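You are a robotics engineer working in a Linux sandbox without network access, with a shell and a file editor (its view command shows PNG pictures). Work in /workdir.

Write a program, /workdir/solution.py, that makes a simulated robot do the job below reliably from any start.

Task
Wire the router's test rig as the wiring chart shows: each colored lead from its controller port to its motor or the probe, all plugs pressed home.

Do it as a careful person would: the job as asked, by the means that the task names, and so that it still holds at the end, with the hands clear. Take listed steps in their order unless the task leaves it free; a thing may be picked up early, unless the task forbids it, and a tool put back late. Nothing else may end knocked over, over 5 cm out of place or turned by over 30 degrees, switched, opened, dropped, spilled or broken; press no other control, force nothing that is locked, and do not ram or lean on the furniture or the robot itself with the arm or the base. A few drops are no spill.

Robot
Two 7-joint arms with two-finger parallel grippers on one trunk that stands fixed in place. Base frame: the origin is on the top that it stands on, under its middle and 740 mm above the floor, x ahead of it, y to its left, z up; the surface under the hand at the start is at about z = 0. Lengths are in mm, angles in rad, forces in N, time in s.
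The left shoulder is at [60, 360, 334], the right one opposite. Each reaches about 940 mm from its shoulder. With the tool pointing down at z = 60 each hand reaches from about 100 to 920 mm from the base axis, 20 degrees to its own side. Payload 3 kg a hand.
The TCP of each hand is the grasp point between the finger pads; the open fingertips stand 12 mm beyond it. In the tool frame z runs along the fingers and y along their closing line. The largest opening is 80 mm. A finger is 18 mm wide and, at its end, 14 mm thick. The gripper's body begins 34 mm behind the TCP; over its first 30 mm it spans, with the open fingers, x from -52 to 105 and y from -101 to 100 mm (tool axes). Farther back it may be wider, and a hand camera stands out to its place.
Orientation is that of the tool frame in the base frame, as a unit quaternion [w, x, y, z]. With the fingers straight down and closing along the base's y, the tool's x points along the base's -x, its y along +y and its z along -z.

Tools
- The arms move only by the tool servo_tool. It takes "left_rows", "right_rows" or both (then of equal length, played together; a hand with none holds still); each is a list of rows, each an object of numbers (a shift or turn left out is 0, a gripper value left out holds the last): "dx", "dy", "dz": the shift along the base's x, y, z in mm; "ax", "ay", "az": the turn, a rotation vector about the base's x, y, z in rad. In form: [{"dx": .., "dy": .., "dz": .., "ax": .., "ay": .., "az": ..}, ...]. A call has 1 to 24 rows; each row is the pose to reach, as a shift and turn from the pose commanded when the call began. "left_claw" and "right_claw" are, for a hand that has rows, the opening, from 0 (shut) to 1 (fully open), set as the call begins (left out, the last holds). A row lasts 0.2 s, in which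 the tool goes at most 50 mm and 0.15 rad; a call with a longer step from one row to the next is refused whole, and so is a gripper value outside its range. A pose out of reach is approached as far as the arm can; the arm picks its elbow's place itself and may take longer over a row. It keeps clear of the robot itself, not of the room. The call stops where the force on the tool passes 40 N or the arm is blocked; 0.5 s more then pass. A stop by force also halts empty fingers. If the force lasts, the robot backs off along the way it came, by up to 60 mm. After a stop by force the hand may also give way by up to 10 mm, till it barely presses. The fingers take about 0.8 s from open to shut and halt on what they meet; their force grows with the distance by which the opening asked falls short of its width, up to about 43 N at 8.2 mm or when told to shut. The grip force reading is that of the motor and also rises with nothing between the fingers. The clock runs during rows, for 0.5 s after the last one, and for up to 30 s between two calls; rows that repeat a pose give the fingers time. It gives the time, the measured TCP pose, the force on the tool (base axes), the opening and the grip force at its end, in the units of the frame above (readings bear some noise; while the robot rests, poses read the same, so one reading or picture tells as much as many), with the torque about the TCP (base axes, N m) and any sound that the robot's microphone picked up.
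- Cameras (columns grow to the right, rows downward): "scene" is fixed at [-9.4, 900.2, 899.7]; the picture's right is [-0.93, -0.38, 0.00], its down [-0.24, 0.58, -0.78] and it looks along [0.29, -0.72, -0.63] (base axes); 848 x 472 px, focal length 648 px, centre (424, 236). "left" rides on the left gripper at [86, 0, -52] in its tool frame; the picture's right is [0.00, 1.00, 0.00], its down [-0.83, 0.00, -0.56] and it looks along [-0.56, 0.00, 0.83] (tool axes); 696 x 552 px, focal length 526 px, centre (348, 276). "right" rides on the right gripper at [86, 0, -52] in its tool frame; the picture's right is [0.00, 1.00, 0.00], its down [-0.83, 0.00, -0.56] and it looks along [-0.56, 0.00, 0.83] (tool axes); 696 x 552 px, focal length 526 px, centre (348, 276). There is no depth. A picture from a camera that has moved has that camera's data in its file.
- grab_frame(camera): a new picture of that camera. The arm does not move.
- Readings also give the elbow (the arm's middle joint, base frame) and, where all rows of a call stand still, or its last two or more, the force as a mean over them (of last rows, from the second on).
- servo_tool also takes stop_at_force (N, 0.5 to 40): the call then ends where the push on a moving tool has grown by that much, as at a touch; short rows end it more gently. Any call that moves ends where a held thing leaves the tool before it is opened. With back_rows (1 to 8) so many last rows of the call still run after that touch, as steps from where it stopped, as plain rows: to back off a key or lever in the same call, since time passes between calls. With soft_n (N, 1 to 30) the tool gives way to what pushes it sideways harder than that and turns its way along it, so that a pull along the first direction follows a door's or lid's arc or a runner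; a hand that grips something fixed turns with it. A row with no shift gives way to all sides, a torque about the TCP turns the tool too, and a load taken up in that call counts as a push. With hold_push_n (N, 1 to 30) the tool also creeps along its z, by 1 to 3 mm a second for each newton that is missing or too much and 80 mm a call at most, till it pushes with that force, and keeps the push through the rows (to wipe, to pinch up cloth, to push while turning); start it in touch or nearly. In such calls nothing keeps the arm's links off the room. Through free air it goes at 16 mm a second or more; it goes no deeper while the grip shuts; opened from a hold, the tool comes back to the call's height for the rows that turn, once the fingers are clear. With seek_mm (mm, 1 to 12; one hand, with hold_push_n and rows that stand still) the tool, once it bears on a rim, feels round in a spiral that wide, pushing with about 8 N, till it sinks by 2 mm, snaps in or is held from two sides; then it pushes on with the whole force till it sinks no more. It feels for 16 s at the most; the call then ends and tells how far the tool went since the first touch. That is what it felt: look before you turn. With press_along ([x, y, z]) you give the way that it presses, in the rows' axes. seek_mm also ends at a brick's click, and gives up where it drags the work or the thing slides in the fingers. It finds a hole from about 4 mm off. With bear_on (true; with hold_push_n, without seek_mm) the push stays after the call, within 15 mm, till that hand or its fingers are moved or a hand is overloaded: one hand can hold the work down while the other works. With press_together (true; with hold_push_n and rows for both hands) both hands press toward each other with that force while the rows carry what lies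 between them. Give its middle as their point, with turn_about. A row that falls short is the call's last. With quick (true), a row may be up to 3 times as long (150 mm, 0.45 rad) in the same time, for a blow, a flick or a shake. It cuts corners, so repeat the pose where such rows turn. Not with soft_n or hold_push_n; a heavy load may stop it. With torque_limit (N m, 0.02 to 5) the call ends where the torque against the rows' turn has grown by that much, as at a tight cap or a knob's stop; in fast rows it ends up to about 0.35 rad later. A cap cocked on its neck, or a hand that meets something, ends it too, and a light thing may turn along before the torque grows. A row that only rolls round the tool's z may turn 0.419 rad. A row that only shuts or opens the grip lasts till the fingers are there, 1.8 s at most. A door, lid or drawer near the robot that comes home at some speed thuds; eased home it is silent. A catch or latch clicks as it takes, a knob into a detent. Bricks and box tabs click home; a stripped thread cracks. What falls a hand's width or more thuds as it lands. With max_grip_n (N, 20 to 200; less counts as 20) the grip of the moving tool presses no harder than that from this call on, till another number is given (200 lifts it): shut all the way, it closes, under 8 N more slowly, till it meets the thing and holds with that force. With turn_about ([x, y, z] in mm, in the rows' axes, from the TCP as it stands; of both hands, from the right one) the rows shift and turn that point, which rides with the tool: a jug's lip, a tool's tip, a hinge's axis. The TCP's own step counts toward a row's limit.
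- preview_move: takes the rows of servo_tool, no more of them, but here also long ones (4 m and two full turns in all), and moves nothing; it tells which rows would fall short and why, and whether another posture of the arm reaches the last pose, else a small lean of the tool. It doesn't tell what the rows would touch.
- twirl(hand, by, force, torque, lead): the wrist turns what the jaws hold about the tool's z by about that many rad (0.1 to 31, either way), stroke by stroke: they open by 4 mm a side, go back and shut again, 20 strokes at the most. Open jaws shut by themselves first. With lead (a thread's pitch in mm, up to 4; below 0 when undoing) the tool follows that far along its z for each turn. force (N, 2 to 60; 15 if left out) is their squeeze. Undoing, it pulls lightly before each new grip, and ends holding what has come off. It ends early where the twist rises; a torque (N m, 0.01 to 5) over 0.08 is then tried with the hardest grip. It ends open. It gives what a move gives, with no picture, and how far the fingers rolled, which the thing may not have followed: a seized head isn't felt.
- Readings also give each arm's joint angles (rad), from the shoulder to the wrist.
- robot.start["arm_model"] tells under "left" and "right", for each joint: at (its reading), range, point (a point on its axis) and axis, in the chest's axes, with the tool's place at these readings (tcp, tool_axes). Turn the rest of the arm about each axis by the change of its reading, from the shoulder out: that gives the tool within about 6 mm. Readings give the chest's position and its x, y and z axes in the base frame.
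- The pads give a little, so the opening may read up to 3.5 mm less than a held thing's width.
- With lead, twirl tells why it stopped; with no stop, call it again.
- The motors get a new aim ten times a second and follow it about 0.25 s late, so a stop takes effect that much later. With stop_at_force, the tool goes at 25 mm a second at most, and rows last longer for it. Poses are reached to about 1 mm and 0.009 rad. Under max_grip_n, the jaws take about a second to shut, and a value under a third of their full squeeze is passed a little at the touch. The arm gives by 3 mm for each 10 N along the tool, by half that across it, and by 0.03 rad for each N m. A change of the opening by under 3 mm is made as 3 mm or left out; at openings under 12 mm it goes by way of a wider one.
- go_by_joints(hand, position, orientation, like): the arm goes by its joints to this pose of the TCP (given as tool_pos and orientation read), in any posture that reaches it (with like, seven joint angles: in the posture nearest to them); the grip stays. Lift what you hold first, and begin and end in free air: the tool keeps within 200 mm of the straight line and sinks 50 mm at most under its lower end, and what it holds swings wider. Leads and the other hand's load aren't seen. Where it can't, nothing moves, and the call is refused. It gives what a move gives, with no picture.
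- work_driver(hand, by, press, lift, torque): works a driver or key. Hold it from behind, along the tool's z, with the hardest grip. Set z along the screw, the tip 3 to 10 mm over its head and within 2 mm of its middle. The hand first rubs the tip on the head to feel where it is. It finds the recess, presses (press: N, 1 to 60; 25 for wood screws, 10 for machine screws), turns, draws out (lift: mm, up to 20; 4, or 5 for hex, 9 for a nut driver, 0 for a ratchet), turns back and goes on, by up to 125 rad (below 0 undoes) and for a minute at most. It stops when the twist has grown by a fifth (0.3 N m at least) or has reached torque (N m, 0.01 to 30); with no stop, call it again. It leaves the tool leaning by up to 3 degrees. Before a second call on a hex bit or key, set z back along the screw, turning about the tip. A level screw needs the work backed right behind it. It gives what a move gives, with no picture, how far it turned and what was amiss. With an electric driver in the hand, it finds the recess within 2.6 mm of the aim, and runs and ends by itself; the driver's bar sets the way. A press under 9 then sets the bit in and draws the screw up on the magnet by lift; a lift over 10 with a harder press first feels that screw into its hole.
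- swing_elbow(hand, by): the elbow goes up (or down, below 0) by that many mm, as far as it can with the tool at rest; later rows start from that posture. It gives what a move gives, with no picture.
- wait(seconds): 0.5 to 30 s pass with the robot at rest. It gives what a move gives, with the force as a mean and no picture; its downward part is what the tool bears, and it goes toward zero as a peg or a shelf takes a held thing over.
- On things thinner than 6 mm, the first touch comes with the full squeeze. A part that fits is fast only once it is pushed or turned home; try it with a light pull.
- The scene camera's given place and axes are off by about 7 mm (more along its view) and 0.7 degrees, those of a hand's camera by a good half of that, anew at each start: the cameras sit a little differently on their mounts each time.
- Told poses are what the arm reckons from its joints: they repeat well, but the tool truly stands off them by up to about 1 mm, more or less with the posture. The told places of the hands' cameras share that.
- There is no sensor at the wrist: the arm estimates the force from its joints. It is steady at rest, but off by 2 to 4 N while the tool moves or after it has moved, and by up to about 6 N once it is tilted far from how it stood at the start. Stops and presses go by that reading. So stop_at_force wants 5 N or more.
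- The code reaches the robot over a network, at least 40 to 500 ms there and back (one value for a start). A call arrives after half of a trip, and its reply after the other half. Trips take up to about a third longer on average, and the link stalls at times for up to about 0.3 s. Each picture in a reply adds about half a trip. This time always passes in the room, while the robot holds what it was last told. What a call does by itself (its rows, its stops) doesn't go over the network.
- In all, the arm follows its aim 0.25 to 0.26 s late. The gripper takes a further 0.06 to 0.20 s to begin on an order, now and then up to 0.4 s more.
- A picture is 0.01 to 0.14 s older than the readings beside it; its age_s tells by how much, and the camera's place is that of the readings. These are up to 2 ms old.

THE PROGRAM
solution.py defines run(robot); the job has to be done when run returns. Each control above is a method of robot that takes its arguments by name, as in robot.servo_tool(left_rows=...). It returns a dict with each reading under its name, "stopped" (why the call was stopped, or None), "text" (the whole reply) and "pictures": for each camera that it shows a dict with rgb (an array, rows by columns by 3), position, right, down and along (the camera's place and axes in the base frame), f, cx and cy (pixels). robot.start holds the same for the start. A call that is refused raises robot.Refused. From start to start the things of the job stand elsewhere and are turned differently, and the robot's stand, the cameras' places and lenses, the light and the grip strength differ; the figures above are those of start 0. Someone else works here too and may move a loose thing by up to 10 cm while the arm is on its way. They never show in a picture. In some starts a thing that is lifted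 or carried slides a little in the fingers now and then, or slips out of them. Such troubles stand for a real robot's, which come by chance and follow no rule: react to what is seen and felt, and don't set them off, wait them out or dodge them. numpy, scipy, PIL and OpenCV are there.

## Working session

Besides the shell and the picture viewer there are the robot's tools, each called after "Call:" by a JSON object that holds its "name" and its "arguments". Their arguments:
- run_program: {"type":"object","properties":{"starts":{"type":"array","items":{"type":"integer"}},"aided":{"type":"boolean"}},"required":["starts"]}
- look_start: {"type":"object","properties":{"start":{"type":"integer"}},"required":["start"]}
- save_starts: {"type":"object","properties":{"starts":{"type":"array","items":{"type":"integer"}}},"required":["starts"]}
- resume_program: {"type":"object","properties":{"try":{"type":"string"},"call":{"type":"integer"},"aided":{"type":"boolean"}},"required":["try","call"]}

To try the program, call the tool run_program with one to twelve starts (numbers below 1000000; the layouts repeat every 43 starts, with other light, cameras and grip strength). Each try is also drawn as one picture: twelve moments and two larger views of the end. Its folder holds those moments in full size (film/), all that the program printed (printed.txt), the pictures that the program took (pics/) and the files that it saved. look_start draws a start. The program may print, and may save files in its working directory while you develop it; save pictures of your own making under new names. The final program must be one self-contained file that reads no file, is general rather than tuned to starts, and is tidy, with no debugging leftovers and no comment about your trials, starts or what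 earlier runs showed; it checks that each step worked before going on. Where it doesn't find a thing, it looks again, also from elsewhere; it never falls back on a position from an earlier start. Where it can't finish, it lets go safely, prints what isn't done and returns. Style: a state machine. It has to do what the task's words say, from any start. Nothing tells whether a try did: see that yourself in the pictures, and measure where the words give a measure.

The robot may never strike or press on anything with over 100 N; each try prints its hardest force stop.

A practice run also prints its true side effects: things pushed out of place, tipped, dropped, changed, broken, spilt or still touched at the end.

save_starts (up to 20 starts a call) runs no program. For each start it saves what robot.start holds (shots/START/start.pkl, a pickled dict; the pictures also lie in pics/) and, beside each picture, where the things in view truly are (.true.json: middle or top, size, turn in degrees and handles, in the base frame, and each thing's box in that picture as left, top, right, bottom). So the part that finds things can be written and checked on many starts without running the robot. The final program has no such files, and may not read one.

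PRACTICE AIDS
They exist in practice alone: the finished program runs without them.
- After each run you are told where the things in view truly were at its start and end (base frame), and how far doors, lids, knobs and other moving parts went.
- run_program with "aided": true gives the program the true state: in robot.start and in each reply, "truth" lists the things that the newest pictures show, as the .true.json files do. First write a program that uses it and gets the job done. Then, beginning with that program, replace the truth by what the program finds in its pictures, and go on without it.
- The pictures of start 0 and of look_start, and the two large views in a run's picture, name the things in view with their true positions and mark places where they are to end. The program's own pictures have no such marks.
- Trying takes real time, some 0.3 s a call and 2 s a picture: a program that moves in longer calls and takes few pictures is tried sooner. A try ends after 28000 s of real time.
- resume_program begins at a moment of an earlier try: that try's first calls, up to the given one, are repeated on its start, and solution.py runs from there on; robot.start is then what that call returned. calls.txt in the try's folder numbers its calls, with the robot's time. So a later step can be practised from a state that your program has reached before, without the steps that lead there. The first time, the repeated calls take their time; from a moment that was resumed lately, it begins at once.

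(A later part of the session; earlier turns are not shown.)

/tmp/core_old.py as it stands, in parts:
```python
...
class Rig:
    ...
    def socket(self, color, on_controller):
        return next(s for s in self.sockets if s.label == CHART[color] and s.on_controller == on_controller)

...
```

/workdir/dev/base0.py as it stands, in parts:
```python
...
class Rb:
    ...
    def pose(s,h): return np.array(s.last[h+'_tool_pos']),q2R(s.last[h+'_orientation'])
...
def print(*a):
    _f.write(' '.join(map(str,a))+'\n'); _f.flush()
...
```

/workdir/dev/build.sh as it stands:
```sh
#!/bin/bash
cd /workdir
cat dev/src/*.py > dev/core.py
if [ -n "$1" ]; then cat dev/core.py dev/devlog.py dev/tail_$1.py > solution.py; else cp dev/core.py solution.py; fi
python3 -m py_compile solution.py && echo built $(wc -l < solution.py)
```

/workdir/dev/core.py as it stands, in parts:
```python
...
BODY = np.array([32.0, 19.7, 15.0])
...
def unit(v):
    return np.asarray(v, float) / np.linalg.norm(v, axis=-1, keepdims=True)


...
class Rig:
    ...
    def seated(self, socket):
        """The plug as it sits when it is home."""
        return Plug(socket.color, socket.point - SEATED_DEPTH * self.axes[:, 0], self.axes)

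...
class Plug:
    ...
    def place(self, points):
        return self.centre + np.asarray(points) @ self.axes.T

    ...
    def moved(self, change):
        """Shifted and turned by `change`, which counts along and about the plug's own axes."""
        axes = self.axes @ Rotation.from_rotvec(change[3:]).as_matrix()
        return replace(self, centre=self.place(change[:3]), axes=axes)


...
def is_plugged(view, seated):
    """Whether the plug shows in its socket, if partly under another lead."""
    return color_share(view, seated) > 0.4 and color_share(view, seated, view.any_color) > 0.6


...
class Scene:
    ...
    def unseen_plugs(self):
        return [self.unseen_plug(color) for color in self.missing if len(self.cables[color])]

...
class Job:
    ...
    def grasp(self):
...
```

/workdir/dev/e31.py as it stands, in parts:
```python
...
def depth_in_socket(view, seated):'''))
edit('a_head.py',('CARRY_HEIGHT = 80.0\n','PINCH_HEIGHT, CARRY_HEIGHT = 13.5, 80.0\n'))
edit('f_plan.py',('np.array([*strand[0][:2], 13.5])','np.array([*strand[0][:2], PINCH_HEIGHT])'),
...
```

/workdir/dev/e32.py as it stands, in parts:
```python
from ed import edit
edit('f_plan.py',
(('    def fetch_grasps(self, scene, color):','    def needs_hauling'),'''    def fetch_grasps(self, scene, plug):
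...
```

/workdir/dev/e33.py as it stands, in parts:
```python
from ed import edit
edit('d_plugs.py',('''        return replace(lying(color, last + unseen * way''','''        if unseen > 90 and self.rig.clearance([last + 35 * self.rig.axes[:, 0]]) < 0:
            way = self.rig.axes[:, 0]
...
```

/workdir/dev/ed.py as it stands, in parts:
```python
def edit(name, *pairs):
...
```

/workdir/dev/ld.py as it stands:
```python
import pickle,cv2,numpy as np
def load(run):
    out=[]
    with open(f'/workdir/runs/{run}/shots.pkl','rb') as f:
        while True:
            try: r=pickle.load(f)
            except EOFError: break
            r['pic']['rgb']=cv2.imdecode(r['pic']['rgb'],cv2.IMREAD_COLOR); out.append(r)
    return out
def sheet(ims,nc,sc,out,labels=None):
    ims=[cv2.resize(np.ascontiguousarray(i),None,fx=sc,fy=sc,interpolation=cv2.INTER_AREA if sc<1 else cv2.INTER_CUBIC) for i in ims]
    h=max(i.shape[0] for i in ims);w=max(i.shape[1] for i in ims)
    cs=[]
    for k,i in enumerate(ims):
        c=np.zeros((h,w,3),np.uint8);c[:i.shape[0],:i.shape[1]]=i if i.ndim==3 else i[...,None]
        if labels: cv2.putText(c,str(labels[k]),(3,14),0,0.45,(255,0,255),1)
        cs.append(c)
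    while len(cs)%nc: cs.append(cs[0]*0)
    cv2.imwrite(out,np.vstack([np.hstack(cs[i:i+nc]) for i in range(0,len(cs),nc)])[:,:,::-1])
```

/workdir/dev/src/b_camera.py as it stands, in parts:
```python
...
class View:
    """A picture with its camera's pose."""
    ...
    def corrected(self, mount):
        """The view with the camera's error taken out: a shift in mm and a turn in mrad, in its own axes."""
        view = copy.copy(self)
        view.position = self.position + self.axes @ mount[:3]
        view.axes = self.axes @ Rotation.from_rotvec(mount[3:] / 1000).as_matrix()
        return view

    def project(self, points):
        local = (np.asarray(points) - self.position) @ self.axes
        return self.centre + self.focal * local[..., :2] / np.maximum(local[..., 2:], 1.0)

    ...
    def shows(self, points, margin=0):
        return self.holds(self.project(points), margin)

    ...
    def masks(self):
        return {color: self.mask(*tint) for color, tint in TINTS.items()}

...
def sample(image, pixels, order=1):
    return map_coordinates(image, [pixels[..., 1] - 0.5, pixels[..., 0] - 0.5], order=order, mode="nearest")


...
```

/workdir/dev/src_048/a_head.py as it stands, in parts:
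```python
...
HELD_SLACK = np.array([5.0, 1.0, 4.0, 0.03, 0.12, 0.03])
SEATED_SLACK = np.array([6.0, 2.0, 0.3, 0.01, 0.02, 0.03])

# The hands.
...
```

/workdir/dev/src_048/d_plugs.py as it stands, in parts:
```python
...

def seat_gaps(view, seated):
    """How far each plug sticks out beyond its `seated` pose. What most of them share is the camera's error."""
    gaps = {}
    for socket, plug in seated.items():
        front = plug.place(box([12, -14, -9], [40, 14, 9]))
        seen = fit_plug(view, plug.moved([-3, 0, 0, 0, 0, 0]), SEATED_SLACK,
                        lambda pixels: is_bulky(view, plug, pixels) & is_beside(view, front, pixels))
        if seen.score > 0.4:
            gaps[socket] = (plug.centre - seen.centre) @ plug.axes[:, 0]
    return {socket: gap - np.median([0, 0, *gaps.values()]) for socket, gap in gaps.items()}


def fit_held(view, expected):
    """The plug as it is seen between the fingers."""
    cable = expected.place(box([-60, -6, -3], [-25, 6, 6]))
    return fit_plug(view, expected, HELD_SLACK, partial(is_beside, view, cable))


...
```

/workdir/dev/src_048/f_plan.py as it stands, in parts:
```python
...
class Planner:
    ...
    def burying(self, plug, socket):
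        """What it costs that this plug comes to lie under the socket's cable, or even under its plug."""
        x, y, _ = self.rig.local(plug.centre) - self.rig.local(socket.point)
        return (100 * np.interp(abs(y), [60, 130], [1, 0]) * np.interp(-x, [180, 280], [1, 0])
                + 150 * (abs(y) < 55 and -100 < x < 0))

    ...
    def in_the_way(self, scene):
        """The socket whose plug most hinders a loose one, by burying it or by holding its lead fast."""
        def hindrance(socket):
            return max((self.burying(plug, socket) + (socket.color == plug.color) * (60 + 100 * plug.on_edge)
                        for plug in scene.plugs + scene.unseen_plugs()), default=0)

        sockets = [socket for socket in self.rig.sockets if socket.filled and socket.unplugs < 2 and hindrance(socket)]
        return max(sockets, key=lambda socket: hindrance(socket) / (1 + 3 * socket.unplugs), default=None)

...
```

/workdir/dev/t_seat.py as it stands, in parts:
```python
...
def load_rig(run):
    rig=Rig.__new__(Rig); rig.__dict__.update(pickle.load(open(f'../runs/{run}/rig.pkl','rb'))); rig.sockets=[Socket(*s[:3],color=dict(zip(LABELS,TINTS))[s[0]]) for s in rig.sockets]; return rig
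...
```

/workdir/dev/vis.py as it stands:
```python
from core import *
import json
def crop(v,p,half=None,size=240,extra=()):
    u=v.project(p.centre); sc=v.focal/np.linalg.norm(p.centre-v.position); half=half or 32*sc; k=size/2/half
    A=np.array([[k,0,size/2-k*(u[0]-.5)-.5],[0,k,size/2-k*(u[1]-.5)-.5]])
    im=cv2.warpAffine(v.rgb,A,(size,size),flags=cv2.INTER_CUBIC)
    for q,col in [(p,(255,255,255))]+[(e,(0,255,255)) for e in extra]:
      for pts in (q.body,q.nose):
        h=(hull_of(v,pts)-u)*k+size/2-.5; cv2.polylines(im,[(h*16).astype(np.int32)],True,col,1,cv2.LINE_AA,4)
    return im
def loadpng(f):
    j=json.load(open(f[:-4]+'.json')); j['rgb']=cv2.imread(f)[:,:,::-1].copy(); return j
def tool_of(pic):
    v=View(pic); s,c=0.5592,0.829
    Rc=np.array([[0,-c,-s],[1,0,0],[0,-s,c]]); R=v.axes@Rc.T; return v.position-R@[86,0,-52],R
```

View /workdir/dev/g.png

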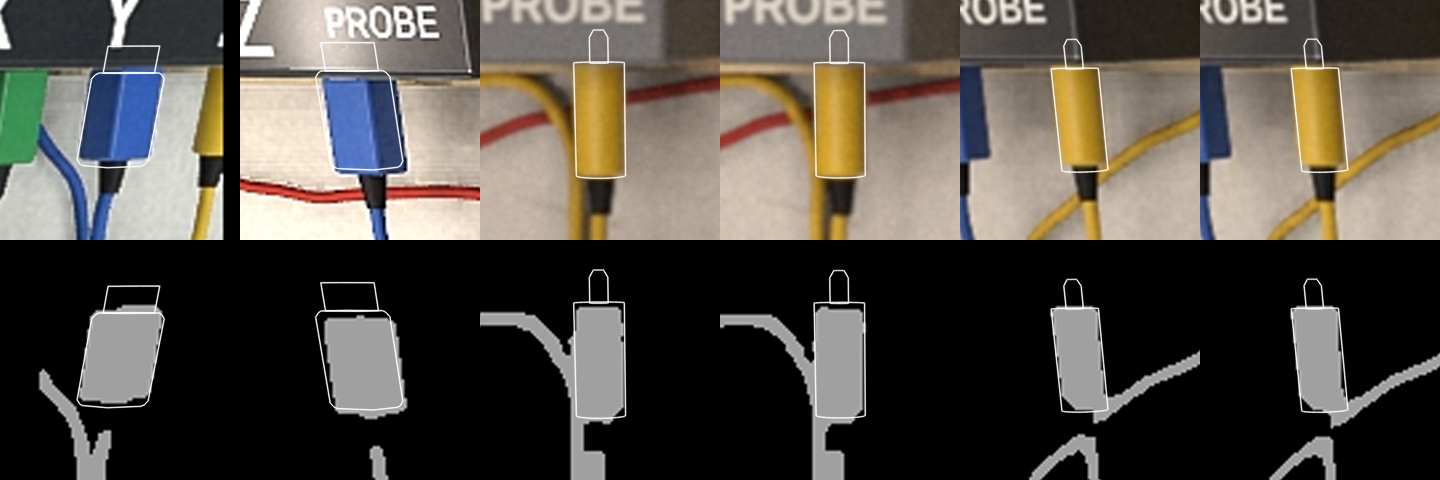

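```bash
cd /workdir/dev; cat > t54.py <<'E'
from t_seat import *
def back_end(view, plug):
    sight = unit((view.position - plug.centre) @ plug.axes * [0, 1, 1])
    surface = BODY[2] / 2 * sight / (1 if plug.is_round else sight[2])
    offsets = np.arange(-4, 10, 0.2)
    pixels = view.project(plug.place(surface + np.outer(BODY[0] / 2 + offsets, [-1, 0, 0])))
    chroma = sample(view.chroma, pixels)
    own = sample(view.masks[plug.color], pixels, 0)
    end = np.argmax(chroma < 0.5 * chroma[:8].mean())
    dark = sample(view.brightness, pixels)[end:][5:15]
    ok = own[:8].all() and end > 8 and len(dark) and dark.mean() < 0.45
    return offsets[end] if ok else None
G=[]
for run in sorted(sum((glob.glob('../runs/'+p+'_*') for p in sys.argv[2:]),[])):
    run=run.split('/')[-1]; rig=load_rig(run)
    for r in load(run):
        if r['tag']!='SURVEY': continue
        v=View(r['pic']).corrected(rig.mounts[r['cam']]); T=[t for t in r['truth'] or [] if t['name'].endswith('plug')]
        for i,s in enumerate(rig.sockets):
            g=rig.seated(s)
            if v.shows(g.body,4).all() and is_plugged(v,g):
                t=[458-t['centre'][0] for t in T if np.linalg.norm(np.array(t['centre'])-g.centre)<12]
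                G.append((run,r['n'],r['cam'],i,back_end(v,g),back_end(v,g.moved([4,0,0,0,0,0])),t[0] if t else None))
pickle.dump(G,open(sys.argv[1],'wb'))
E
python3 t54.py ga.pkl 047 048 050 & python3 t54.py gb.pkl 039 037 033; wait
cat > t55.py <<'E'
import pickle,numpy as np,collections
G=pickle.load(open('ga.pkl','rb'))+pickle.load(open('gb.pkl','rb'))
print(len(G),'none',sum(g[4] is None for g in G),'none shifted',sum(g[5] is None for g in G))
for i in range(8):
    x=np.array([g[4] for g in G if g[3]==i and g[4] is not None]); print(i,len(x),np.percentile(x,[0,1,50,99,100]).round(1))
d=np.array([g[5]-g[4] for g in G if g[4] is not None and g[5] is not None]); print('shift',np.percentile(d,[0,1,50,99,100]).round(1))
V=collections.defaultdict(dict)
for g in G:
    if g[4] is not None: V[g[:3]][g[3]]=(g[4],g[6])
R=[(k,i,round(a-np.median([0,0,*[x[0] for x in d.values()]]),1),t if t is None else round(t,1),len(d)) for k,d in V.items() for i,(a,t) in d.items()]
x=np.array([r[2] for r in R]); print(x.std(),(x>1).sum(),(x>3).sum())
for r in R:
    if r[2]>1.3 or (r[3] or 0)>1.5: print(r)
E
python3 t55.py
```

```text
5760 none 32 none shifted 40
0 298 [-2.  -1.8 -0.6  1.6  2. ]
1 466 [-2.  -2.  -0.6  1.9  2.2]
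2 760 [-2.2 -2.  -0.4  2.2  2.6]
3 1446 [-2.2 -2.2 -0.6  3.3  5.6]
4 900 [-2.2 -2.2 -0.6  1.6  5.4]
5 1237 [-2.2 -2.2 -0.6  1.6  2. ]
6 435 [-2.2 -2.2 -0.6  1.4  1.4]
7 186 [-2.2 -2.2 -0.6  1.   1.2]
shift [2.8 3.4 4.  4.2 4.2]
0.44680411948293036 54 18
(('047_start95', 65, 'right'), 3, np.float64(2.0), 0.0, 1)
(('047_start95', 93, 'right'), 2, np.float64(1.4), 0.0, 2)
(('033_start115', 164, 'left'), 3, np.float64(1.6), 0.0, 1)
(('033_start148', 124, 'left'), 3, np.float64(4.2), 5.0, 2)
(('033_start148', 125, 'right'), 3, np.float64(4.0), 5.0, 2)
(('033_start148', 152, 'left'), 3, np.float64(4.6), 5.0, 2)
(('033_start148', 153, 'right'), 3, np.float64(4.2), 5.0, 3)
(('033_start148', 178, 'left'), 3, np.float64(4.4), 5.0, 2)
(('033_start148', 179, 'right'), 3, np.float64(4.4), 5.0, 3)
(('033_start148', 208, 'left'), 3, np.float64(4.8), 5.0, 2)
(('033_start148', 234, 'left'), 3, np.float64(5.4), 5.0, 2)
(('033_start148', 260, 'left'), 3, np.float64(5.0), 5.0, 2)
(('033_start148', 286, 'left'), 3, np.float64(5.0), 5.0, 2)
(('033_start148', 314, 'left'), 3, np.float64(5.0), 5.0, 3)
(('033_start148', 342, 'left'), 3, np.float64(5.3), 5.0, 4)
(('033_start148', 368, 'left'), 3, np.float64(5.2), 5.0, 4)
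(('033_start148', 393, 'left'), 3, np.float64(5.3), 5.0, 4)
(('033_start148', 419, 'left'), 3, np.float64(5.0), 5.0, 5)
(('033_start170', 104, 'left'), 3, np.float64(1.4), 0.0, 1)
(('033_start170', 371, 'left'), 3, np.float64(1.8), 0.0, 1)
(('033_start170', 394, 'left'), 3, np.float64(1.4), 0.0, 1)
(('037_start139', 646, 'right'), 2, np.float64(1.2), 2.0, 5)
(('037_start139', 668, 'right'), 2, np.float64(2.0), 2.0, 5)
(('037_start139', 690, 'right'), 2, np.float64(2.2), 3.0, 5)
(('037_start139', 712, 'right'), 2, np.float64(3.6), 4.0, 5)
(('037_start213', 109, 'left'), 3, np.float64(1.6), 0.0, 1)
(('037_start213', 148, 'left'), 3, np.float64(1.4), 0.0, 1)
(('037_start45', 58, 'right'), 5, np.float64(1.4), 0.0, 1)
(('037_start45', 83, 'right'), 5, np.float64(1.4), 0.0, 1)
(('037_start47', 78, 'left'), 3, np.float64(1.4), 0.0, 1)
(('037_start47', 107, 'left'), 3, np.float64(1.6), 0.0, 1)
(('037_start55', 80, 'left'), 3, np.float64(1.6), 0.0, 1)
(('037_start55', 112, 'left'), 3, np.float64(1.4), 0.0, 1)
(('037_start55', 137, 'left'), 3, np.float64(1.8), 0.0, 1)
(('039_start59', 83, 'right'), 3, np.float64(1.6), 0.0, 1)
(('039_start68', 214, 'left'), 4, np.float64(4.8), 5.0, 3)
(('039_start68', 215, 'right'), 4, np.float64(3.8), 5.0, 2)
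```

```bash
cd /workdir/dev; python3 - <<'E'
from ed import edit
edit('a_head.py',('SEATED_SLACK = np.array([6.0, 2.0, 0.3, 0.01, 0.02, 0.03])\n',''))
edit('d_plugs.py',(('def seat_gaps(view, seated):','def fit_held'),'''def overhang(view, plug):
    """How far behind the plug's back end its color is seen to give way to the black tail, or None if that is hidden."""
    sight = unit((view.position - plug.centre) @ plug.axes * [0, 1, 1])
    surface = BODY[2] / 2 * sight / (1 if plug.is_round else sight[2])
    offsets = np.arange(-4, 10, 0.2)
    pixels = view.project(plug.place(surface - np.outer(BODY[0] / 2 + offsets, [1, 0, 0])))
    chroma = sample(view.chroma, pixels)
    end = np.argmax(chroma < 0.5 * chroma[:8].mean())
    tail = sample(view.brightness, pixels)[end + 5:end + 15]
    is_clear = sample(view.masks[plug.color], pixels[:8], 0).all() and end > 8 and len(tail) and tail.mean() < 0.45
    return offsets[end] if is_clear else None


def seat_gaps(view, seated):
    """How far each plug sticks out beyond its `seated` pose. What most of them share is the camera's error."""
    gaps = {socket: gap for socket, plug in seated.items() if (gap := overhang(view, plug)) is not None}
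    return {socket: gap - np.median([0, 0, *gaps.values()]) for socket, gap in gaps.items()}


'''))
E
./build.sh log; python3 unused.py; cd ..; grep -v '^   #' runs/048_start104/log.txt | awk '/SURVEY call 618/{f=1} f' | grep '^  scene\|CLEAR\|^  grasp.*t[0-9]*$\|FAILED\|TRAIL' | cut -c1-250
```

```text
built 1920
carry
clear_way
drag
give_up
haul
inspect
locate_rig
measure
pull_out
read_chart
release
reseat
search
set_down
survey
withdraw
  scene b(415,368 h47 s0.9 EDGE) y(438,-94 h-46 s0.8)  filled 11001111
  scene y(437,-94 h-45 s0.9) b(244,377 h127 s0.9 EDGE)  filled 11001111
  scene y(437,-94 h-46 s0.9) b(323,427 h102 s0.8 EDGE)  filled 11001111
  scene y(437,-94 h-46 s0.9) b(373,504 h67 s0.5 EDGE)  filled 11001111
  scene b(405,489 h48 s0.9 EDGE) y(437,-94 h-45 s0.9)  filled 11001111
  scene y(437,-94 h-45 s0.9) b(401,494 h46 s0.5 EDGE)  filled 11001111
  scene y(438,-94 h-45 s0.9) ['blue'] filled 11001111
  scene b(369,528 h64 s0.9 EDGE) y(438,-94 h-45 s0.9)  filled 11001111
  scene y(438,-94 h-46 s0.8) ['blue'] filled 11001111
  scene b(326,541 h79 s1.0 EDGE) y(438,-94 h-46 s0.8)  filled 11001111
  scene y(438,-94 h-45 s0.8) b(361,506 h58 s0.4)  filled 11001111
== CLEAR_WAY call 857
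  FAILED in PULL_OUT
  scene y(363,-268 h-32 s0.9) y(446,-93 h-25 s0.8) b(361,506 h58 s0.4)  filled 10001111
  FAILED in WITHDRAW
  scene y(363,-269 h-32 s0.8) y(446,-92 h-25 s0.8) ['blue'] filled 10001111
  scene b(374,548 h68 s0.9 EDGE) y(363,-267 h-33 s0.9) y(444,-89 h-26 s0.8)  filled 10001111
  scene y(363,-269 h-32 s0.9) y(446,-93 h-25 s0.8) ['blue'] filled 10001111
  scene b(327,548 h80 s0.9 EDGE) y(362,-269 h-33 s0.9) y(446,-93 h-25 s0.8)  filled 10001111
  scene y(446,-90 h-37 s0.8) ['blue'] filled 11001111
  scene b(327,547 h80 s0.9 EDGE) y(445,-88 h-30 s0.8)  filled 11001111
  scene y(446,-90 h-37 s0.8) ['blue'] filled 11001111
  scene b(380,529 h61 s0.9 EDGE) y(446,-90 h-37 s0.8)  filled 11001111
  scene y(447,-92 h-30 s0.8) ['blue'] filled 11001111
  scene b(380,528 h60 s0.9 EDGE) y(447,-92 h-30 s0.8)  filled 11001111
  scene y(447,-92 h-29 s0.9) ['blue'] filled 11001111
  scene b(372,536 h64 s0.9 EDGE) y(447,-92 h-29 s0.9)  filled 11001111
  scene y(446,-90 h-37 s0.9) b(310,207 h60 s0.8 EDGE)  filled 11001111
  scene y(447,-92 h-29 s0.8) b(372,182 h42 s0.7 EDGE)  filled 11001111
TRAIL  bSbx+ yS+ rEx bSb+ rSbx+ ?@172 rS!INSE@190 ?@212 rS+ yC!GRAS@250 ?@263 gSx+ ?@297 gSbx+ ?y@339 yCx!GRAS@351 ?y@372 yCx ?y@405 yC ?@433 yCx!WITH@442 bCe yCx!WITH@472 bCx!WITH@482 bSx!INSP@489 ?b@508 CLEAR_WAY(yc)@511!PULL@516 ?b@544 bS+ yE yS+ 
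```

```bash
cd /workdir/dev; python3 - <<'E'
from ed import edit
edit('f_plan.py',(('''        def hindrance(socket):''','''        sockets = [socket for socket in self.rig.sockets if socket.filled and socket.unplugs < 2'''),'''        def hindrance(socket):
            return max((self.burying(plug, socket) + (socket.color == plug.color) * (60 + 100 * (plug.color in twisted))
                        for plug in scene.plugs + scene.unseen_plugs()), default=0)

        twisted = {plug.color for plug in scene.plugs + [grasp.plug for grasp in self.tried[-3:]] if plug.on_edge}
'''))
E
./build.sh log; awk 'length>120' src/*.py; grep -n -A12 'def in_the_way' src/f_plan.py
```

```text
built 1921
271:    def in_the_way(self, scene):
272-        """The socket whose plug most hinders a loose one, by burying it or by holding its lead fast."""
273-        def hindrance(socket):
274-            return max((self.burying(plug, socket) + (socket.color == plug.color) * (60 + 100 * (plug.color in twisted))
275-                        for plug in scene.plugs + scene.unseen_plugs()), default=0)
276-
277-        twisted = {plug.color for plug in scene.plugs + [grasp.plug for grasp in self.tried[-3:]] if plug.on_edge}
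278-        sockets = [socket for socket in self.rig.sockets if socket.filled and socket.unplugs < 2 and hindrance(socket)]
279-        return max(sockets, key=lambda socket: hindrance(socket) / (1 + 3 * socket.unplugs), default=None)
280-
281-    def like(self, scene, grasp, socket):
282-        """The grasps that differ little from this one, as things lie in the scene."""
283-        if grasp.hold is Hold.CABLE:
```

Call:
{"name": "run_program", "arguments": {"starts": [135,136,137,138,140,141,142,143,144,145,146,147], "aided": true}}

```text
start 135: the program ran to its end; ended at 619 s after 355 calls; force stops 0; side effects: none; picture: runs/051_start135/film.png
truly, at the start (base frame, mm): green lead middle [208.0, -48.0, 3.0]; green plug middle [161.0, 257.0, 8.0], turned 9.0 degrees; green plug middle [255.0, -352.0, 8.0], turned -171.0 degrees; yellow lead middle [287.0, 20.0, 3.0]; yellow plug middle [262.0, 327.0, 7.0], turned 5.0 degrees; yellow plug middle [312.0, -287.0, 7.0], turned -175.0 degrees; red lead middle [392.0, -120.0, 3.0]; red plug middle [433.0, 183.0, 8.0], turned -8.0 degrees; red plug middle [343.0, -419.0, 8.0], turned 179.0 degrees; blue lead middle [373.0, -39.0, 4.0]; blue plug middle [375.0, 269.0, 8.0], turned 2.0 degrees; blue plug middle [403.0, -341.0, 8.0], turned -163.0 degrees; wiring chart middle [730.0, -52.0, 133.0], turned -90.0 degrees
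truly, at the end (base frame, mm): green lead middle [313.0, 149.0, 22.0]; green plug middle [458.0, 305.0, 47.0], turned -90.0 degrees; green plug middle [458.0, -4.0, 47.0], turned -90.0 degrees; yellow lead middle [305.0, -150.0, 20.0]; yellow plug middle [458.0, -108.0, 46.0], turned -91.0 degrees; yellow plug middle [458.0, -240.0, 46.0], turned -90.0 degrees; red lead middle [338.0, -157.0, 18.0]; red plug middle [458.0, 48.0, 46.0], turned -89.0 degrees; red plug middle [458.0, -365.0, 46.0], turned -90.0 degrees; blue lead middle [308.0, 60.0, 20.0]; blue plug middle [458.0, 180.0, 46.0], turned -90.0 degrees; blue plug middle [458.0, -57.0, 46.0], turned -90.0 degrees
 rEx rS+ bEx bSbx+ ySbx+ bS+ ySx+ gEx gSx+ rS+ gCx gSx+ | t=617.9 real 977

start 136: the program ran to its end; ended at 624 s after 387 calls; force stops 0; side effects: none; picture: runs/051_start136/film.png
truly, at the start (base frame, mm): green lead middle [230.0, 21.0, 3.0]; green plug middle [210.0, 328.0, 8.0], turned 4.0 degrees; green plug middle [250.0, -287.0, 8.0], turned -176.0 degrees; yellow lead middle [331.0, 92.0, 3.0]; yellow plug middle [344.0, 400.0, 7.0], turned -2.0 degrees; yellow plug middle [320.0, -215.0, 7.0], turned 178.0 degrees; red lead middle [361.0, -110.0, 3.0]; red plug middle [377.0, 197.0, 8.0], turned 9.0 degrees; red plug middle [314.0, -414.0, 8.0], turned 169.0 degrees; blue lead middle [417.0, -34.0, 3.0]; blue plug middle [427.0, 274.0, 8.0], turned 0.0 degrees; blue plug middle [408.0, -341.0, 8.0], turned 178.0 degrees; wiring chart middle [717.0, 17.0, 133.0], turned -91.0 degrees
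truly, at the end (base frame, mm): green lead middle [313.0, 147.0, 22.0]; green plug middle [458.0, 305.0, 47.0], turned -90.0 degrees; green plug middle [458.0, -4.0, 46.0], turned -90.0 degrees; yellow lead middle [306.0, -145.0, 20.0]; yellow plug middle [458.0, -108.0, 46.0], turned -90.0 degrees; yellow plug middle [458.0, -240.0, 46.0], turned -90.0 degrees; red lead middle [339.0, -158.0, 20.0]; red plug middle [458.0, 47.0, 46.0], turned -89.0 degrees; red plug middle [458.0, -365.0, 46.0], turned -90.0 degrees; blue lead middle [310.0, 71.0, 17.0]; blue plug middle [458.0, 180.0, 46.0], turned -90.0 degrees; blue plug middle [458.0, -56.0, 46.0], turned -90.0 degrees
 bEx bSbx+ yS+ rE rS+ gSbx+ ySx+ rE rS+ bE bSx+ gCx gSx+ | t=623.8 real 1010

start 137: the program ran to its end; ended at 736 s after 414 calls; force stops 0; side effects: none; picture: runs/051_start137/film.png
truly, at the start (base frame, mm): green lead middle [220.0, -86.0, 3.0]; green plug middle [151.0, 214.0, 8.0], turned 13.0 degrees; green plug middle [289.0, -386.0, 8.0], turned -167.0 degrees; yellow lead middle [374.0, 54.0, 4.0]; yellow plug middle [428.0, 356.0, 7.0], turned -7.0 degrees; yellow plug middle [317.0, -248.0, 7.0], turned 169.0 degrees; red lead middle [405.0, 52.0, 4.0]; red plug middle [345.0, 354.0, 8.0], turned 15.0 degrees; red plug middle [450.0, -250.0, 8.0], turned -170.0 degrees; blue lead middle [393.0, -33.0, 3.0]; blue plug middle [336.0, 268.0, 8.0], turned 9.0 degrees; blue plug middle [440.0, -336.0, 8.0], turned -172.0 degrees; wiring chart middle [721.0, -45.0, 133.0], turned -94.0 degrees; insulating tape middle [690.0, -610.0, 10.0], turned -90.0 degrees
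truly, at the end (base frame, mm): green lead middle [313.0, 147.0, 20.0]; green plug middle [458.0, 305.0, 47.0], turned -90.0 degrees; green plug middle [458.0, -4.0, 46.0], turned -89.0 degrees; yellow lead middle [355.0, -91.0, 32.0]; yellow plug middle [457.0, -108.0, 47.0], turned -91.0 degrees; yellow plug middle [458.0, -240.0, 46.0], turned 90.0 degrees; red lead middle [358.0, -140.0, 22.0]; red plug middle [458.0, 48.0, 45.0], turned -90.0 degrees; red plug middle [458.0, -365.0, 46.0], turned -90.0 degrees; blue lead middle [378.0, -9.0, 24.0]; blue plug middle [458.0, 180.0, 47.0], turned 91.0 degrees; blue plug middle [458.0, -56.0, 46.0], turned -89.0 degrees
 rSbx+ bEx!WITH@66 gSx+ bE!WITH@103 bR-1x!WITH@113 bE bSbx+ yE ySbx+ bSbx+ ySbx+ gCx gSx+ rE rE rS+ | t=735.3 real 1191

start 138: the program ran to its end; ended at 569 s after 371 calls; force stops 0; side effects: none; picture: runs/051_start138/film.png
truly, at the start (base frame, mm): green lead middle [257.0, -59.0, 3.0]; green plug middle [210.0, 245.0, 8.0], turned 9.0 degrees; green plug middle [305.0, -364.0, 8.0], turned -171.0 degrees; yellow lead middle [327.0, 178.0, 3.0]; yellow plug middle [343.0, 485.0, 7.0], turned -3.0 degrees; yellow plug middle [312.0, -129.0, 7.0], turned 177.0 degrees; red lead middle [452.0, 12.0, 3.0]; red plug middle [458.0, 320.0, 8.0], turned -1.0 degrees; red plug middle [447.0, -296.0, 8.0], turned 179.0 degrees; blue lead middle [366.0, -5.0, 3.0]; blue plug middle [379.0, 302.0, 8.0], turned -2.0 degrees; blue plug middle [354.0, -313.0, 8.0], turned 178.0 degrees; wiring chart middle [719.0, 131.0, 133.0], turned -89.0 degrees
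truly, at the end (base frame, mm): green lead middle [313.0, 256.0, 21.0]; green plug middle [458.0, 405.0, 46.0], turned -90.0 degrees; green plug middle [458.0, 96.0, 46.0], turned -90.0 degrees; yellow lead middle [305.0, -51.0, 20.0]; yellow plug middle [458.0, -8.0, 46.0], turned -90.0 degrees; yellow plug middle [458.0, -140.0, 46.0], turned -89.0 degrees; red lead middle [338.0, -57.0, 19.0]; red plug middle [458.0, 148.0, 47.0], turned -89.0 degrees; red plug middle [458.0, -265.0, 46.0], turned -90.0 degrees; blue lead middle [312.0, 154.0, 18.0]; blue plug middle [458.0, 280.0, 46.0], turned -90.0 degrees; blue plug middle [458.0, 44.0, 46.0], turned -90.0 degrees
 bSbx+ yS+ gSbx+ ySx+ rEx rSbx+ rEx rSbx+ bE bS+ gCx gS+ | t=568.2 real 978

start 140: the program ran to its end; ended at 683 s after 407 calls; force stops 0; side effects: none; picture: runs/051_start140/film.png
truly, at the start (base frame, mm): green lead middle [261.0, 143.0, 3.0]; green plug middle [257.0, 450.0, 8.0], turned 1.0 degrees; green plug middle [264.0, -166.0, 8.0], turned -179.0 degrees; yellow lead middle [411.0, 210.0, 4.0]; yellow plug middle [338.0, 506.0, 7.0], turned 9.0 degrees; yellow plug middle [451.0, -90.0, 7.0], turned 175.0 degrees; red lead middle [357.0, -6.0, 3.0]; red plug middle [328.0, 301.0, 8.0], turned 5.0 degrees; red plug middle [386.0, -312.0, 8.0], turned -175.0 degrees; blue lead middle [398.0, 115.0, 3.0]; blue plug middle [394.0, 422.0, 8.0], turned 11.0 degrees; blue plug middle [403.0, -191.0, 8.0], turned -177.0 degrees; wiring chart middle [716.0, 16.0, 133.0], turned -91.0 degrees; calculator middle [680.0, 630.0, 10.0], turned -102.0 degrees
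truly, at the end (base frame, mm): green lead middle [313.0, 253.0, 21.0]; green plug middle [458.0, 405.0, 47.0], turned -90.0 degrees; green plug middle [458.0, 96.0, 46.0], turned -90.0 degrees; yellow lead middle [365.0, 4.0, 29.0]; yellow plug middle [458.0, -8.0, 46.0], turned -90.0 degrees; yellow plug middle [458.0, -140.0, 46.0], turned -91.0 degrees; red lead middle [340.0, -52.0, 18.0]; red plug middle [458.0, 148.0, 46.0], turned -89.0 degrees; red plug middle [458.0, -265.0, 46.0], turned -91.0 degrees; blue lead middle [313.0, 181.0, 17.0]; blue plug middle [458.0, 280.0, 46.0], turned -90.0 degrees; blue plug middle [458.0, 44.0, 46.0], turned -89.0 degrees
 gSbx+ bEx bSbx+ yS+ yE yS+ rSbx+ rE rSbx+ bE ?@319 bS+ gE ?@379 gS+ | t=682.4 real 1019

start 141: the program ran to its end; ended at 841 s after 528 calls; force stops 0; side effects: none; picture: runs/051_start141/film.png
truly, at the start (base frame, mm): green lead middle [266.0, -92.0, 4.0]; green plug middle [259.0, 211.0, 8.0], turned -1.0 degrees; green plug middle [273.0, -395.0, 8.0], turned 173.0 degrees; yellow lead middle [259.0, -113.0, 4.0]; yellow plug middle [303.0, 192.0, 8.0], turned 174.0 degrees; yellow plug middle [185.0, -411.0, 8.0], turned -17.0 degrees; red lead middle [427.0, -100.0, 3.0]; red plug middle [418.0, 207.0, 8.0], turned -2.0 degrees; red plug middle [441.0, -407.0, 8.0], turned -178.0 degrees; blue lead middle [430.0, 5.0, 7.0]; blue plug middle [448.0, 305.0, 8.0], turned 14.0 degrees; blue plug middle [380.0, -292.0, 8.0], turned -178.0 degrees; wiring chart middle [719.0, -46.0, 133.0], turned -92.0 degrees
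truly, at the end (base frame, mm): green lead middle [314.0, 161.0, 22.0]; green plug middle [458.0, 305.0, 47.0], turned -90.0 degrees; green plug middle [458.0, -4.0, 46.0], turned -91.0 degrees; yellow lead middle [312.0, -136.0, 23.0]; yellow plug middle [458.0, -108.0, 46.0], turned 90.0 degrees; yellow plug middle [457.0, -240.0, 47.0], turned 89.0 degrees; red lead middle [338.0, -158.0, 19.0]; red plug middle [458.0, 48.0, 46.0], turned -90.0 degrees; red plug middle [458.0, -365.0, 46.0], turned -91.0 degrees; blue lead middle [309.0, 70.0, 17.0]; blue plug middle [458.0, 180.0, 46.0], turned -90.0 degrees; blue plug middle [458.0, -56.0, 46.0], turned -90.0 degrees
 bE ?@60 bSbx+ ?@94 ySbx+ rEx rSbx+ gSx+ rE rS+ bE bSx+ gSx+ ?@361 CLEAR_WAY(yc)@368!PULL@373 ySx+ yCx ySbx+ yCx ySb+ | t=841.0 real 1334

start 142: the program ran to its end; ended at 693 s after 433 calls; force stops 0; side effects: none; picture: runs/051_start142/film.png
truly, at the start (base frame, mm): green lead middle [203.0, 40.0, 3.0]; green plug middle [249.0, 344.0, 8.0], turned -9.0 degrees; green plug middle [156.0, -265.0, 8.0], turned 171.0 degrees; yellow lead middle [305.0, 130.0, 3.0]; yellow plug middle [293.0, 438.0, 7.0], turned 2.0 degrees; yellow plug middle [319.0, -177.0, 7.0], turned -178.0 degrees; red lead middle [396.0, -17.0, 4.0]; red plug middle [448.0, 285.0, 8.0], turned -13.0 degrees; red plug middle [361.0, -323.0, 8.0], turned 172.0 degrees; blue lead middle [413.0, 92.0, 3.0]; blue plug middle [371.0, 394.0, 8.0], turned 5.0 degrees; blue plug middle [453.0, -212.0, 8.0], turned -173.0 degrees; wiring chart middle [724.0, 78.0, 133.0], turned -88.0 degrees; calculator middle [680.0, 630.0, 10.0], turned -102.0 degrees
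truly, at the end (base frame, mm): green lead middle [313.0, 253.0, 20.0]; green plug middle [458.0, 405.0, 47.0], turned -90.0 degrees; green plug middle [458.0, 96.0, 47.0], turned -90.0 degrees; yellow lead middle [302.0, -67.0, 20.0]; yellow plug middle [458.0, -8.0, 46.0], turned -90.0 degrees; yellow plug middle [458.0, -140.0, 46.0], turned -90.0 degrees; red lead middle [338.0, -58.0, 18.0]; red plug middle [458.0, 148.0, 46.0], turned -89.0 degrees; red plug middle [458.0, -265.0, 46.0], turned -90.0 degrees; blue lead middle [387.0, 141.0, 19.0]; blue plug middle [458.0, 280.0, 46.0], turned -90.0 degrees; blue plug middle [458.0, 44.0, 46.0], turned -90.0 degrees
 bEx bSbx+ ySbx+ yE ySx+ rEx rSbx+ rSbx+ bEx bS+ gCx gSbx+ gE ?@406 gS+ | t=692.1 real 1048

start 143: the program ran to its end; ended at 689 s after 408 calls; force stops 0; side effects: none; picture: runs/051_start143/film.png
truly, at the start (base frame, mm): yellow lead middle [399.0, -86.0, 8.0]; yellow plug middle [415.0, 222.0, 7.0], turned -11.0 degrees; yellow plug middle [349.0, -387.0, 7.0], turned 163.0 degrees; red lead middle [402.0, -154.0, 4.0]; red plug middle [355.0, 142.0, 8.0], turned -5.0 degrees; red plug middle [429.0, -453.0, 8.0], turned 174.0 degrees; blue lead middle [412.0, 8.0, 3.0]; blue plug middle [400.0, 314.0, 8.0], turned 0.0 degrees; blue plug middle [401.0, -298.0, 8.0], turned 171.0 degrees; wiring chart middle [712.0, 72.0, 133.0], turned -90.0 degrees
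truly, at the end (base frame, mm): green lead middle [313.0, 151.0, 18.0]; green plug middle [458.0, 305.0, 45.0], turned -90.0 degrees; green plug middle [458.0, -4.0, 46.0], turned -90.0 degrees; yellow lead middle [300.0, -185.0, 24.0]; yellow plug middle [458.0, -108.0, 46.0], turned 90.0 degrees; yellow plug middle [458.0, -240.0, 46.0], turned 90.0 degrees; red lead middle [370.0, -157.0, 19.0]; red plug middle [458.0, 48.0, 47.0], turned -90.0 degrees; red plug middle [458.0, -365.0, 46.0], turned -90.0 degrees; blue lead middle [403.0, 23.0, 19.0]; blue plug middle [458.0, 180.0, 46.0], turned 90.0 degrees; blue plug middle [458.0, -56.0, 47.0], turned -90.0 degrees
 bEx bSbx+ yEx ySbx+ ?@144 rS+ ?@179 bSbx+ ?@216 yS+ gE gSx+ rE rS+ gCx gSx+ | t=688.6 real 1073

start 144: the program ran to its end; ended at 696 s after 429 calls; force stops 0; side effects: none; picture: runs/051_start144/film.png
truly, at the start (base frame, mm): green lead middle [209.0, -1.0, 3.0]; green plug middle [221.0, 307.0, 8.0], turned -2.0 degrees; yellow lead middle [295.0, -8.0, 3.0]; yellow plug middle [294.0, 300.0, 7.0], turned 0.0 degrees; red lead middle [396.0, 41.0, 3.0]; red plug middle [444.0, 344.0, 8.0], turned -10.0 degrees; blue lead middle [358.0, -87.0, 4.0]; blue plug middle [377.0, 212.0, 8.0], turned -18.0 degrees; wiring chart middle [714.0, -12.0, 133.0], turned -92.0 degrees
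truly, at the end (base frame, mm): green lead middle [313.0, 154.0, 21.0]; green plug middle [458.0, 305.0, 46.0], turned -90.0 degrees; green plug middle [458.0, -4.0, 46.0], turned -90.0 degrees; yellow lead middle [303.0, -161.0, 20.0]; yellow plug middle [458.0, -108.0, 46.0], turned -90.0 degrees; yellow plug middle [458.0, -240.0, 46.0], turned -90.0 degrees; red lead middle [339.0, -156.0, 19.0]; red plug middle [458.0, 48.0, 46.0], turned -89.0 degrees; red plug middle [458.0, -365.0, 46.0], turned -90.0 degrees; blue lead middle [307.0, 61.0, 19.0]; blue plug middle [458.0, 180.0, 46.0], turned -90.0 degrees; blue plug middle [458.0, -56.0, 46.0], turned -90.0 degrees
 bS+ ySbx+ yE ?@116 rE!WITH@124 rR1x!WITH@134 rE ?@166 rSbx+ ?@203 rS+ ?@240 yS+ bE bS+ gCx gSbx+ gE gS+ | t=695.5 real 1106

start 145: the program ran to its end; ended at 687 s after 436 calls; force stops 0; side effects: none; picture: runs/051_start145/film.png
truly, at the start (base frame, mm): green lead middle [264.0, -79.0, 3.0]; green plug middle [236.0, 227.0, 8.0], turned 5.0 degrees; green plug middle [293.0, -386.0, 8.0], turned -175.0 degrees; yellow lead middle [364.0, -7.0, 3.0]; yellow plug middle [367.0, 301.0, 7.0], turned 0.0 degrees; yellow plug middle [359.0, -315.0, 7.0], turned 178.0 degrees; red lead middle [424.0, -92.0, 3.0]; red plug middle [432.0, 217.0, 8.0], turned 0.0 degrees; red plug middle [419.0, -399.0, 8.0], turned -177.0 degrees; blue lead middle [409.0, -11.0, 3.0]; blue plug middle [415.0, 297.0, 8.0], turned -1.0 degrees; blue plug middle [397.0, -319.0, 8.0], turned 176.0 degrees; wiring chart middle [720.0, -32.0, 133.0], turned -88.0 degrees; calculator middle [680.0, 580.0, 10.0], turned -102.0 degrees
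truly, at the end (base frame, mm): green lead middle [313.0, 192.0, 21.0]; green plug middle [458.0, 355.0, 46.0], turned -90.0 degrees; green plug middle [458.0, 46.0, 46.0], turned -90.0 degrees; yellow lead middle [303.0, -114.0, 21.0]; yellow plug middle [458.0, -58.0, 46.0], turned -90.0 degrees; yellow plug middle [457.0, -190.0, 47.0], turned -91.0 degrees; red lead middle [338.0, -107.0, 19.0]; red plug middle [458.0, 97.0, 46.0], turned -89.0 degrees; red plug middle [458.0, -315.0, 47.0], turned -90.0 degrees; blue lead middle [310.0, 104.0, 20.0]; blue plug middle [458.0, 230.0, 46.0], turned -90.0 degrees; blue plug middle [458.0, -7.0, 46.0], turned -89.0 degrees
 bEx bSbx+ ySbx+ rEx rSbx+ gSx+ yS!WITH@208 yE ?@242 yS+ bE bS+ rEx rSbx+ gCx gS+ | t=687.2 real 1093

start 146: the program ran to its end; ended at 834 s after 426 calls; force stops 0; side effects: none; picture: runs/051_start146/film.png
truly, at the start (base frame, mm): green lead middle [260.0, -130.0, 3.0]; green plug middle [246.0, 177.0, 8.0], turned 3.0 degrees; green plug middle [275.0, -438.0, 8.0], turned -177.0 degrees; yellow lead middle [327.0, -50.0, 3.0]; yellow plug middle [370.0, 255.0, 7.0], turned -8.0 degrees; yellow plug middle [285.0, -355.0, 7.0], turned 172.0 degrees; red lead middle [394.0, -116.0, 4.0]; red plug middle [446.0, 188.0, 8.0], turned -4.0 degrees; red plug middle [342.0, -420.0, 8.0], turned 171.0 degrees; blue lead middle [423.0, -25.0, 3.0]; blue plug middle [416.0, 277.0, 8.0], turned -3.0 degrees; blue plug middle [395.0, -328.0, 8.0], turned 171.0 degrees; wiring chart middle [725.0, -25.0, 133.0], turned -92.0 degrees
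truly, at the end (base frame, mm): green lead middle [313.0, 152.0, 20.0]; green plug middle [458.0, 305.0, 46.0], turned -90.0 degrees; green plug middle [458.0, -4.0, 46.0], turned -91.0 degrees; yellow lead middle [307.0, -145.0, 19.0]; yellow plug middle [458.0, -108.0, 46.0], turned -90.0 degrees; yellow plug middle [458.0, -240.0, 46.0], turned -90.0 degrees; red lead middle [339.0, -157.0, 19.0]; red plug middle [458.0, 48.0, 46.0], turned -89.0 degrees; red plug middle [458.0, -365.0, 47.0], turned -90.0 degrees; blue lead middle [400.0, 52.0, 19.0]; blue plug middle [458.0, 180.0, 46.0], turned -90.0 degrees; blue plug middle [458.0, -56.0, 47.0], turned -89.0 degrees
 bEx bSbx+ yE ySbx+ rEx rSbx+ bEx bSbx+ yCx ySx+ gE gSx+ gSx+ rS+ | t=832.9 real 1262

start 147: the program ran to its end; ended at 762 s after 431 calls; force stops 0; side effects: none; picture: runs/051_start147/film.png
truly, at the start (base frame, mm): green lead middle [203.0, -63.0, 3.0]; green plug middle [226.0, 244.0, 8.0], turned -4.0 degrees; green plug middle [180.0, -371.0, 8.0], turned 176.0 degrees; yellow lead middle [405.0, 76.0, 3.0]; yellow plug middle [373.0, 382.0, 7.0], turned 7.0 degrees; yellow plug middle [431.0, -231.0, 7.0], turned -175.0 degrees; red lead middle [359.0, -96.0, 4.0]; red plug middle [444.0, 198.0, 8.0], turned -22.0 degrees; red plug middle [306.0, -399.0, 8.0], turned 173.0 degrees; blue lead middle [367.0, -24.0, 5.0]; blue plug middle [416.0, 279.0, 8.0], turned -15.0 degrees; blue plug middle [364.0, -331.0, 8.0], turned -178.0 degrees; wiring chart middle [718.0, -65.0, 133.0], turned -91.0 degrees; calculator middle [680.0, 530.0, 10.0], turned -102.0 degrees; insulating tape middle [690.0, -610.0, 10.0], turned -90.0 degrees
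truly, at the end (base frame, mm): green lead middle [313.0, 157.0, 23.0]; green plug middle [458.0, 305.0, 46.0], turned -90.0 degrees; green plug middle [458.0, -4.0, 46.0], turned -90.0 degrees; yellow lead middle [393.0, -88.0, 22.0]; yellow plug middle [457.0, -107.0, 46.0], turned -92.0 degrees; yellow plug middle [458.0, -239.0, 46.0], turned 70.0 degrees; red lead middle [341.0, -159.0, 16.0]; red plug middle [458.0, 48.0, 46.0], turned -90.0 degrees; red plug middle [458.0, -365.0, 46.0], turned -90.0 degrees; blue lead middle [308.0, 61.0, 18.0]; blue plug middle [458.0, 180.0, 46.0], turned -90.0 degrees; blue plug middle [458.0, -56.0, 46.0], turned -89.0 degrees
 bSbx+ yS+ rEx yEx ySx!CARR@151 ySx+ rSbx+ rE rS+ gSx+ bCx bS!GRAS@341 bCx bSx+ gSbx+ | t=761.4 real 1322
```

```bash
cd /workdir; cp -r dev/src dev/src_051; dev/build.sh; cp solution.py dev/pure_051.py; md5sum solution.py; grep -n "truth\|open(\|pickle\|log(" solution.py; grep -n "#" solution.py; ls runs | sed 's/.*start//' | sort -n | uniq | awk '$1>117' | tr '\n' ' '; python3 -m pyflakes solution.py 2>&1 | head
```

```text
built 1859
dcf08568f769fb6c08bb5c3d153b9e6f  solution.py
24:# The sockets' labels, in the order of the wiring chart's rows.
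26:# Hue, its tolerance (degrees) and the least saturation of each lead.
32:# The rig. Depths count from the plane of the sockets.
39:# The plugs, measured from the middle of the colored body.
47:# How far a fit may shift a plug along its own axes and turn it about them.
52:# The hands.
118:# ---------------------------------------------------------------- cameras
217:# ---------------------------------------------------------------- the rig
462:# ---------------------------------------------------------------- the leads
815:# ---------------------------------------------------------------- arms
817:# How far the arm is kept unfolded on a route, in the order in which these are tried.
1037:# ---------------------------------------------------------------- planning
1448:# ---------------------------------------------------------------- the job
1450:# Poses from which the rig is looked at: x, y, z, turn and lean, mirrored for the right hand.
1456:# Poses from which the chart is read and from which the table is searched, in the same form.
118 119 120 121 122 123 124 125 126 127 128 129 130 131 132 133 134 135 136 137 138 139 140 141 142 143 144 145 146 147 148 170 213 
python3.13: No module named pyflakes
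```

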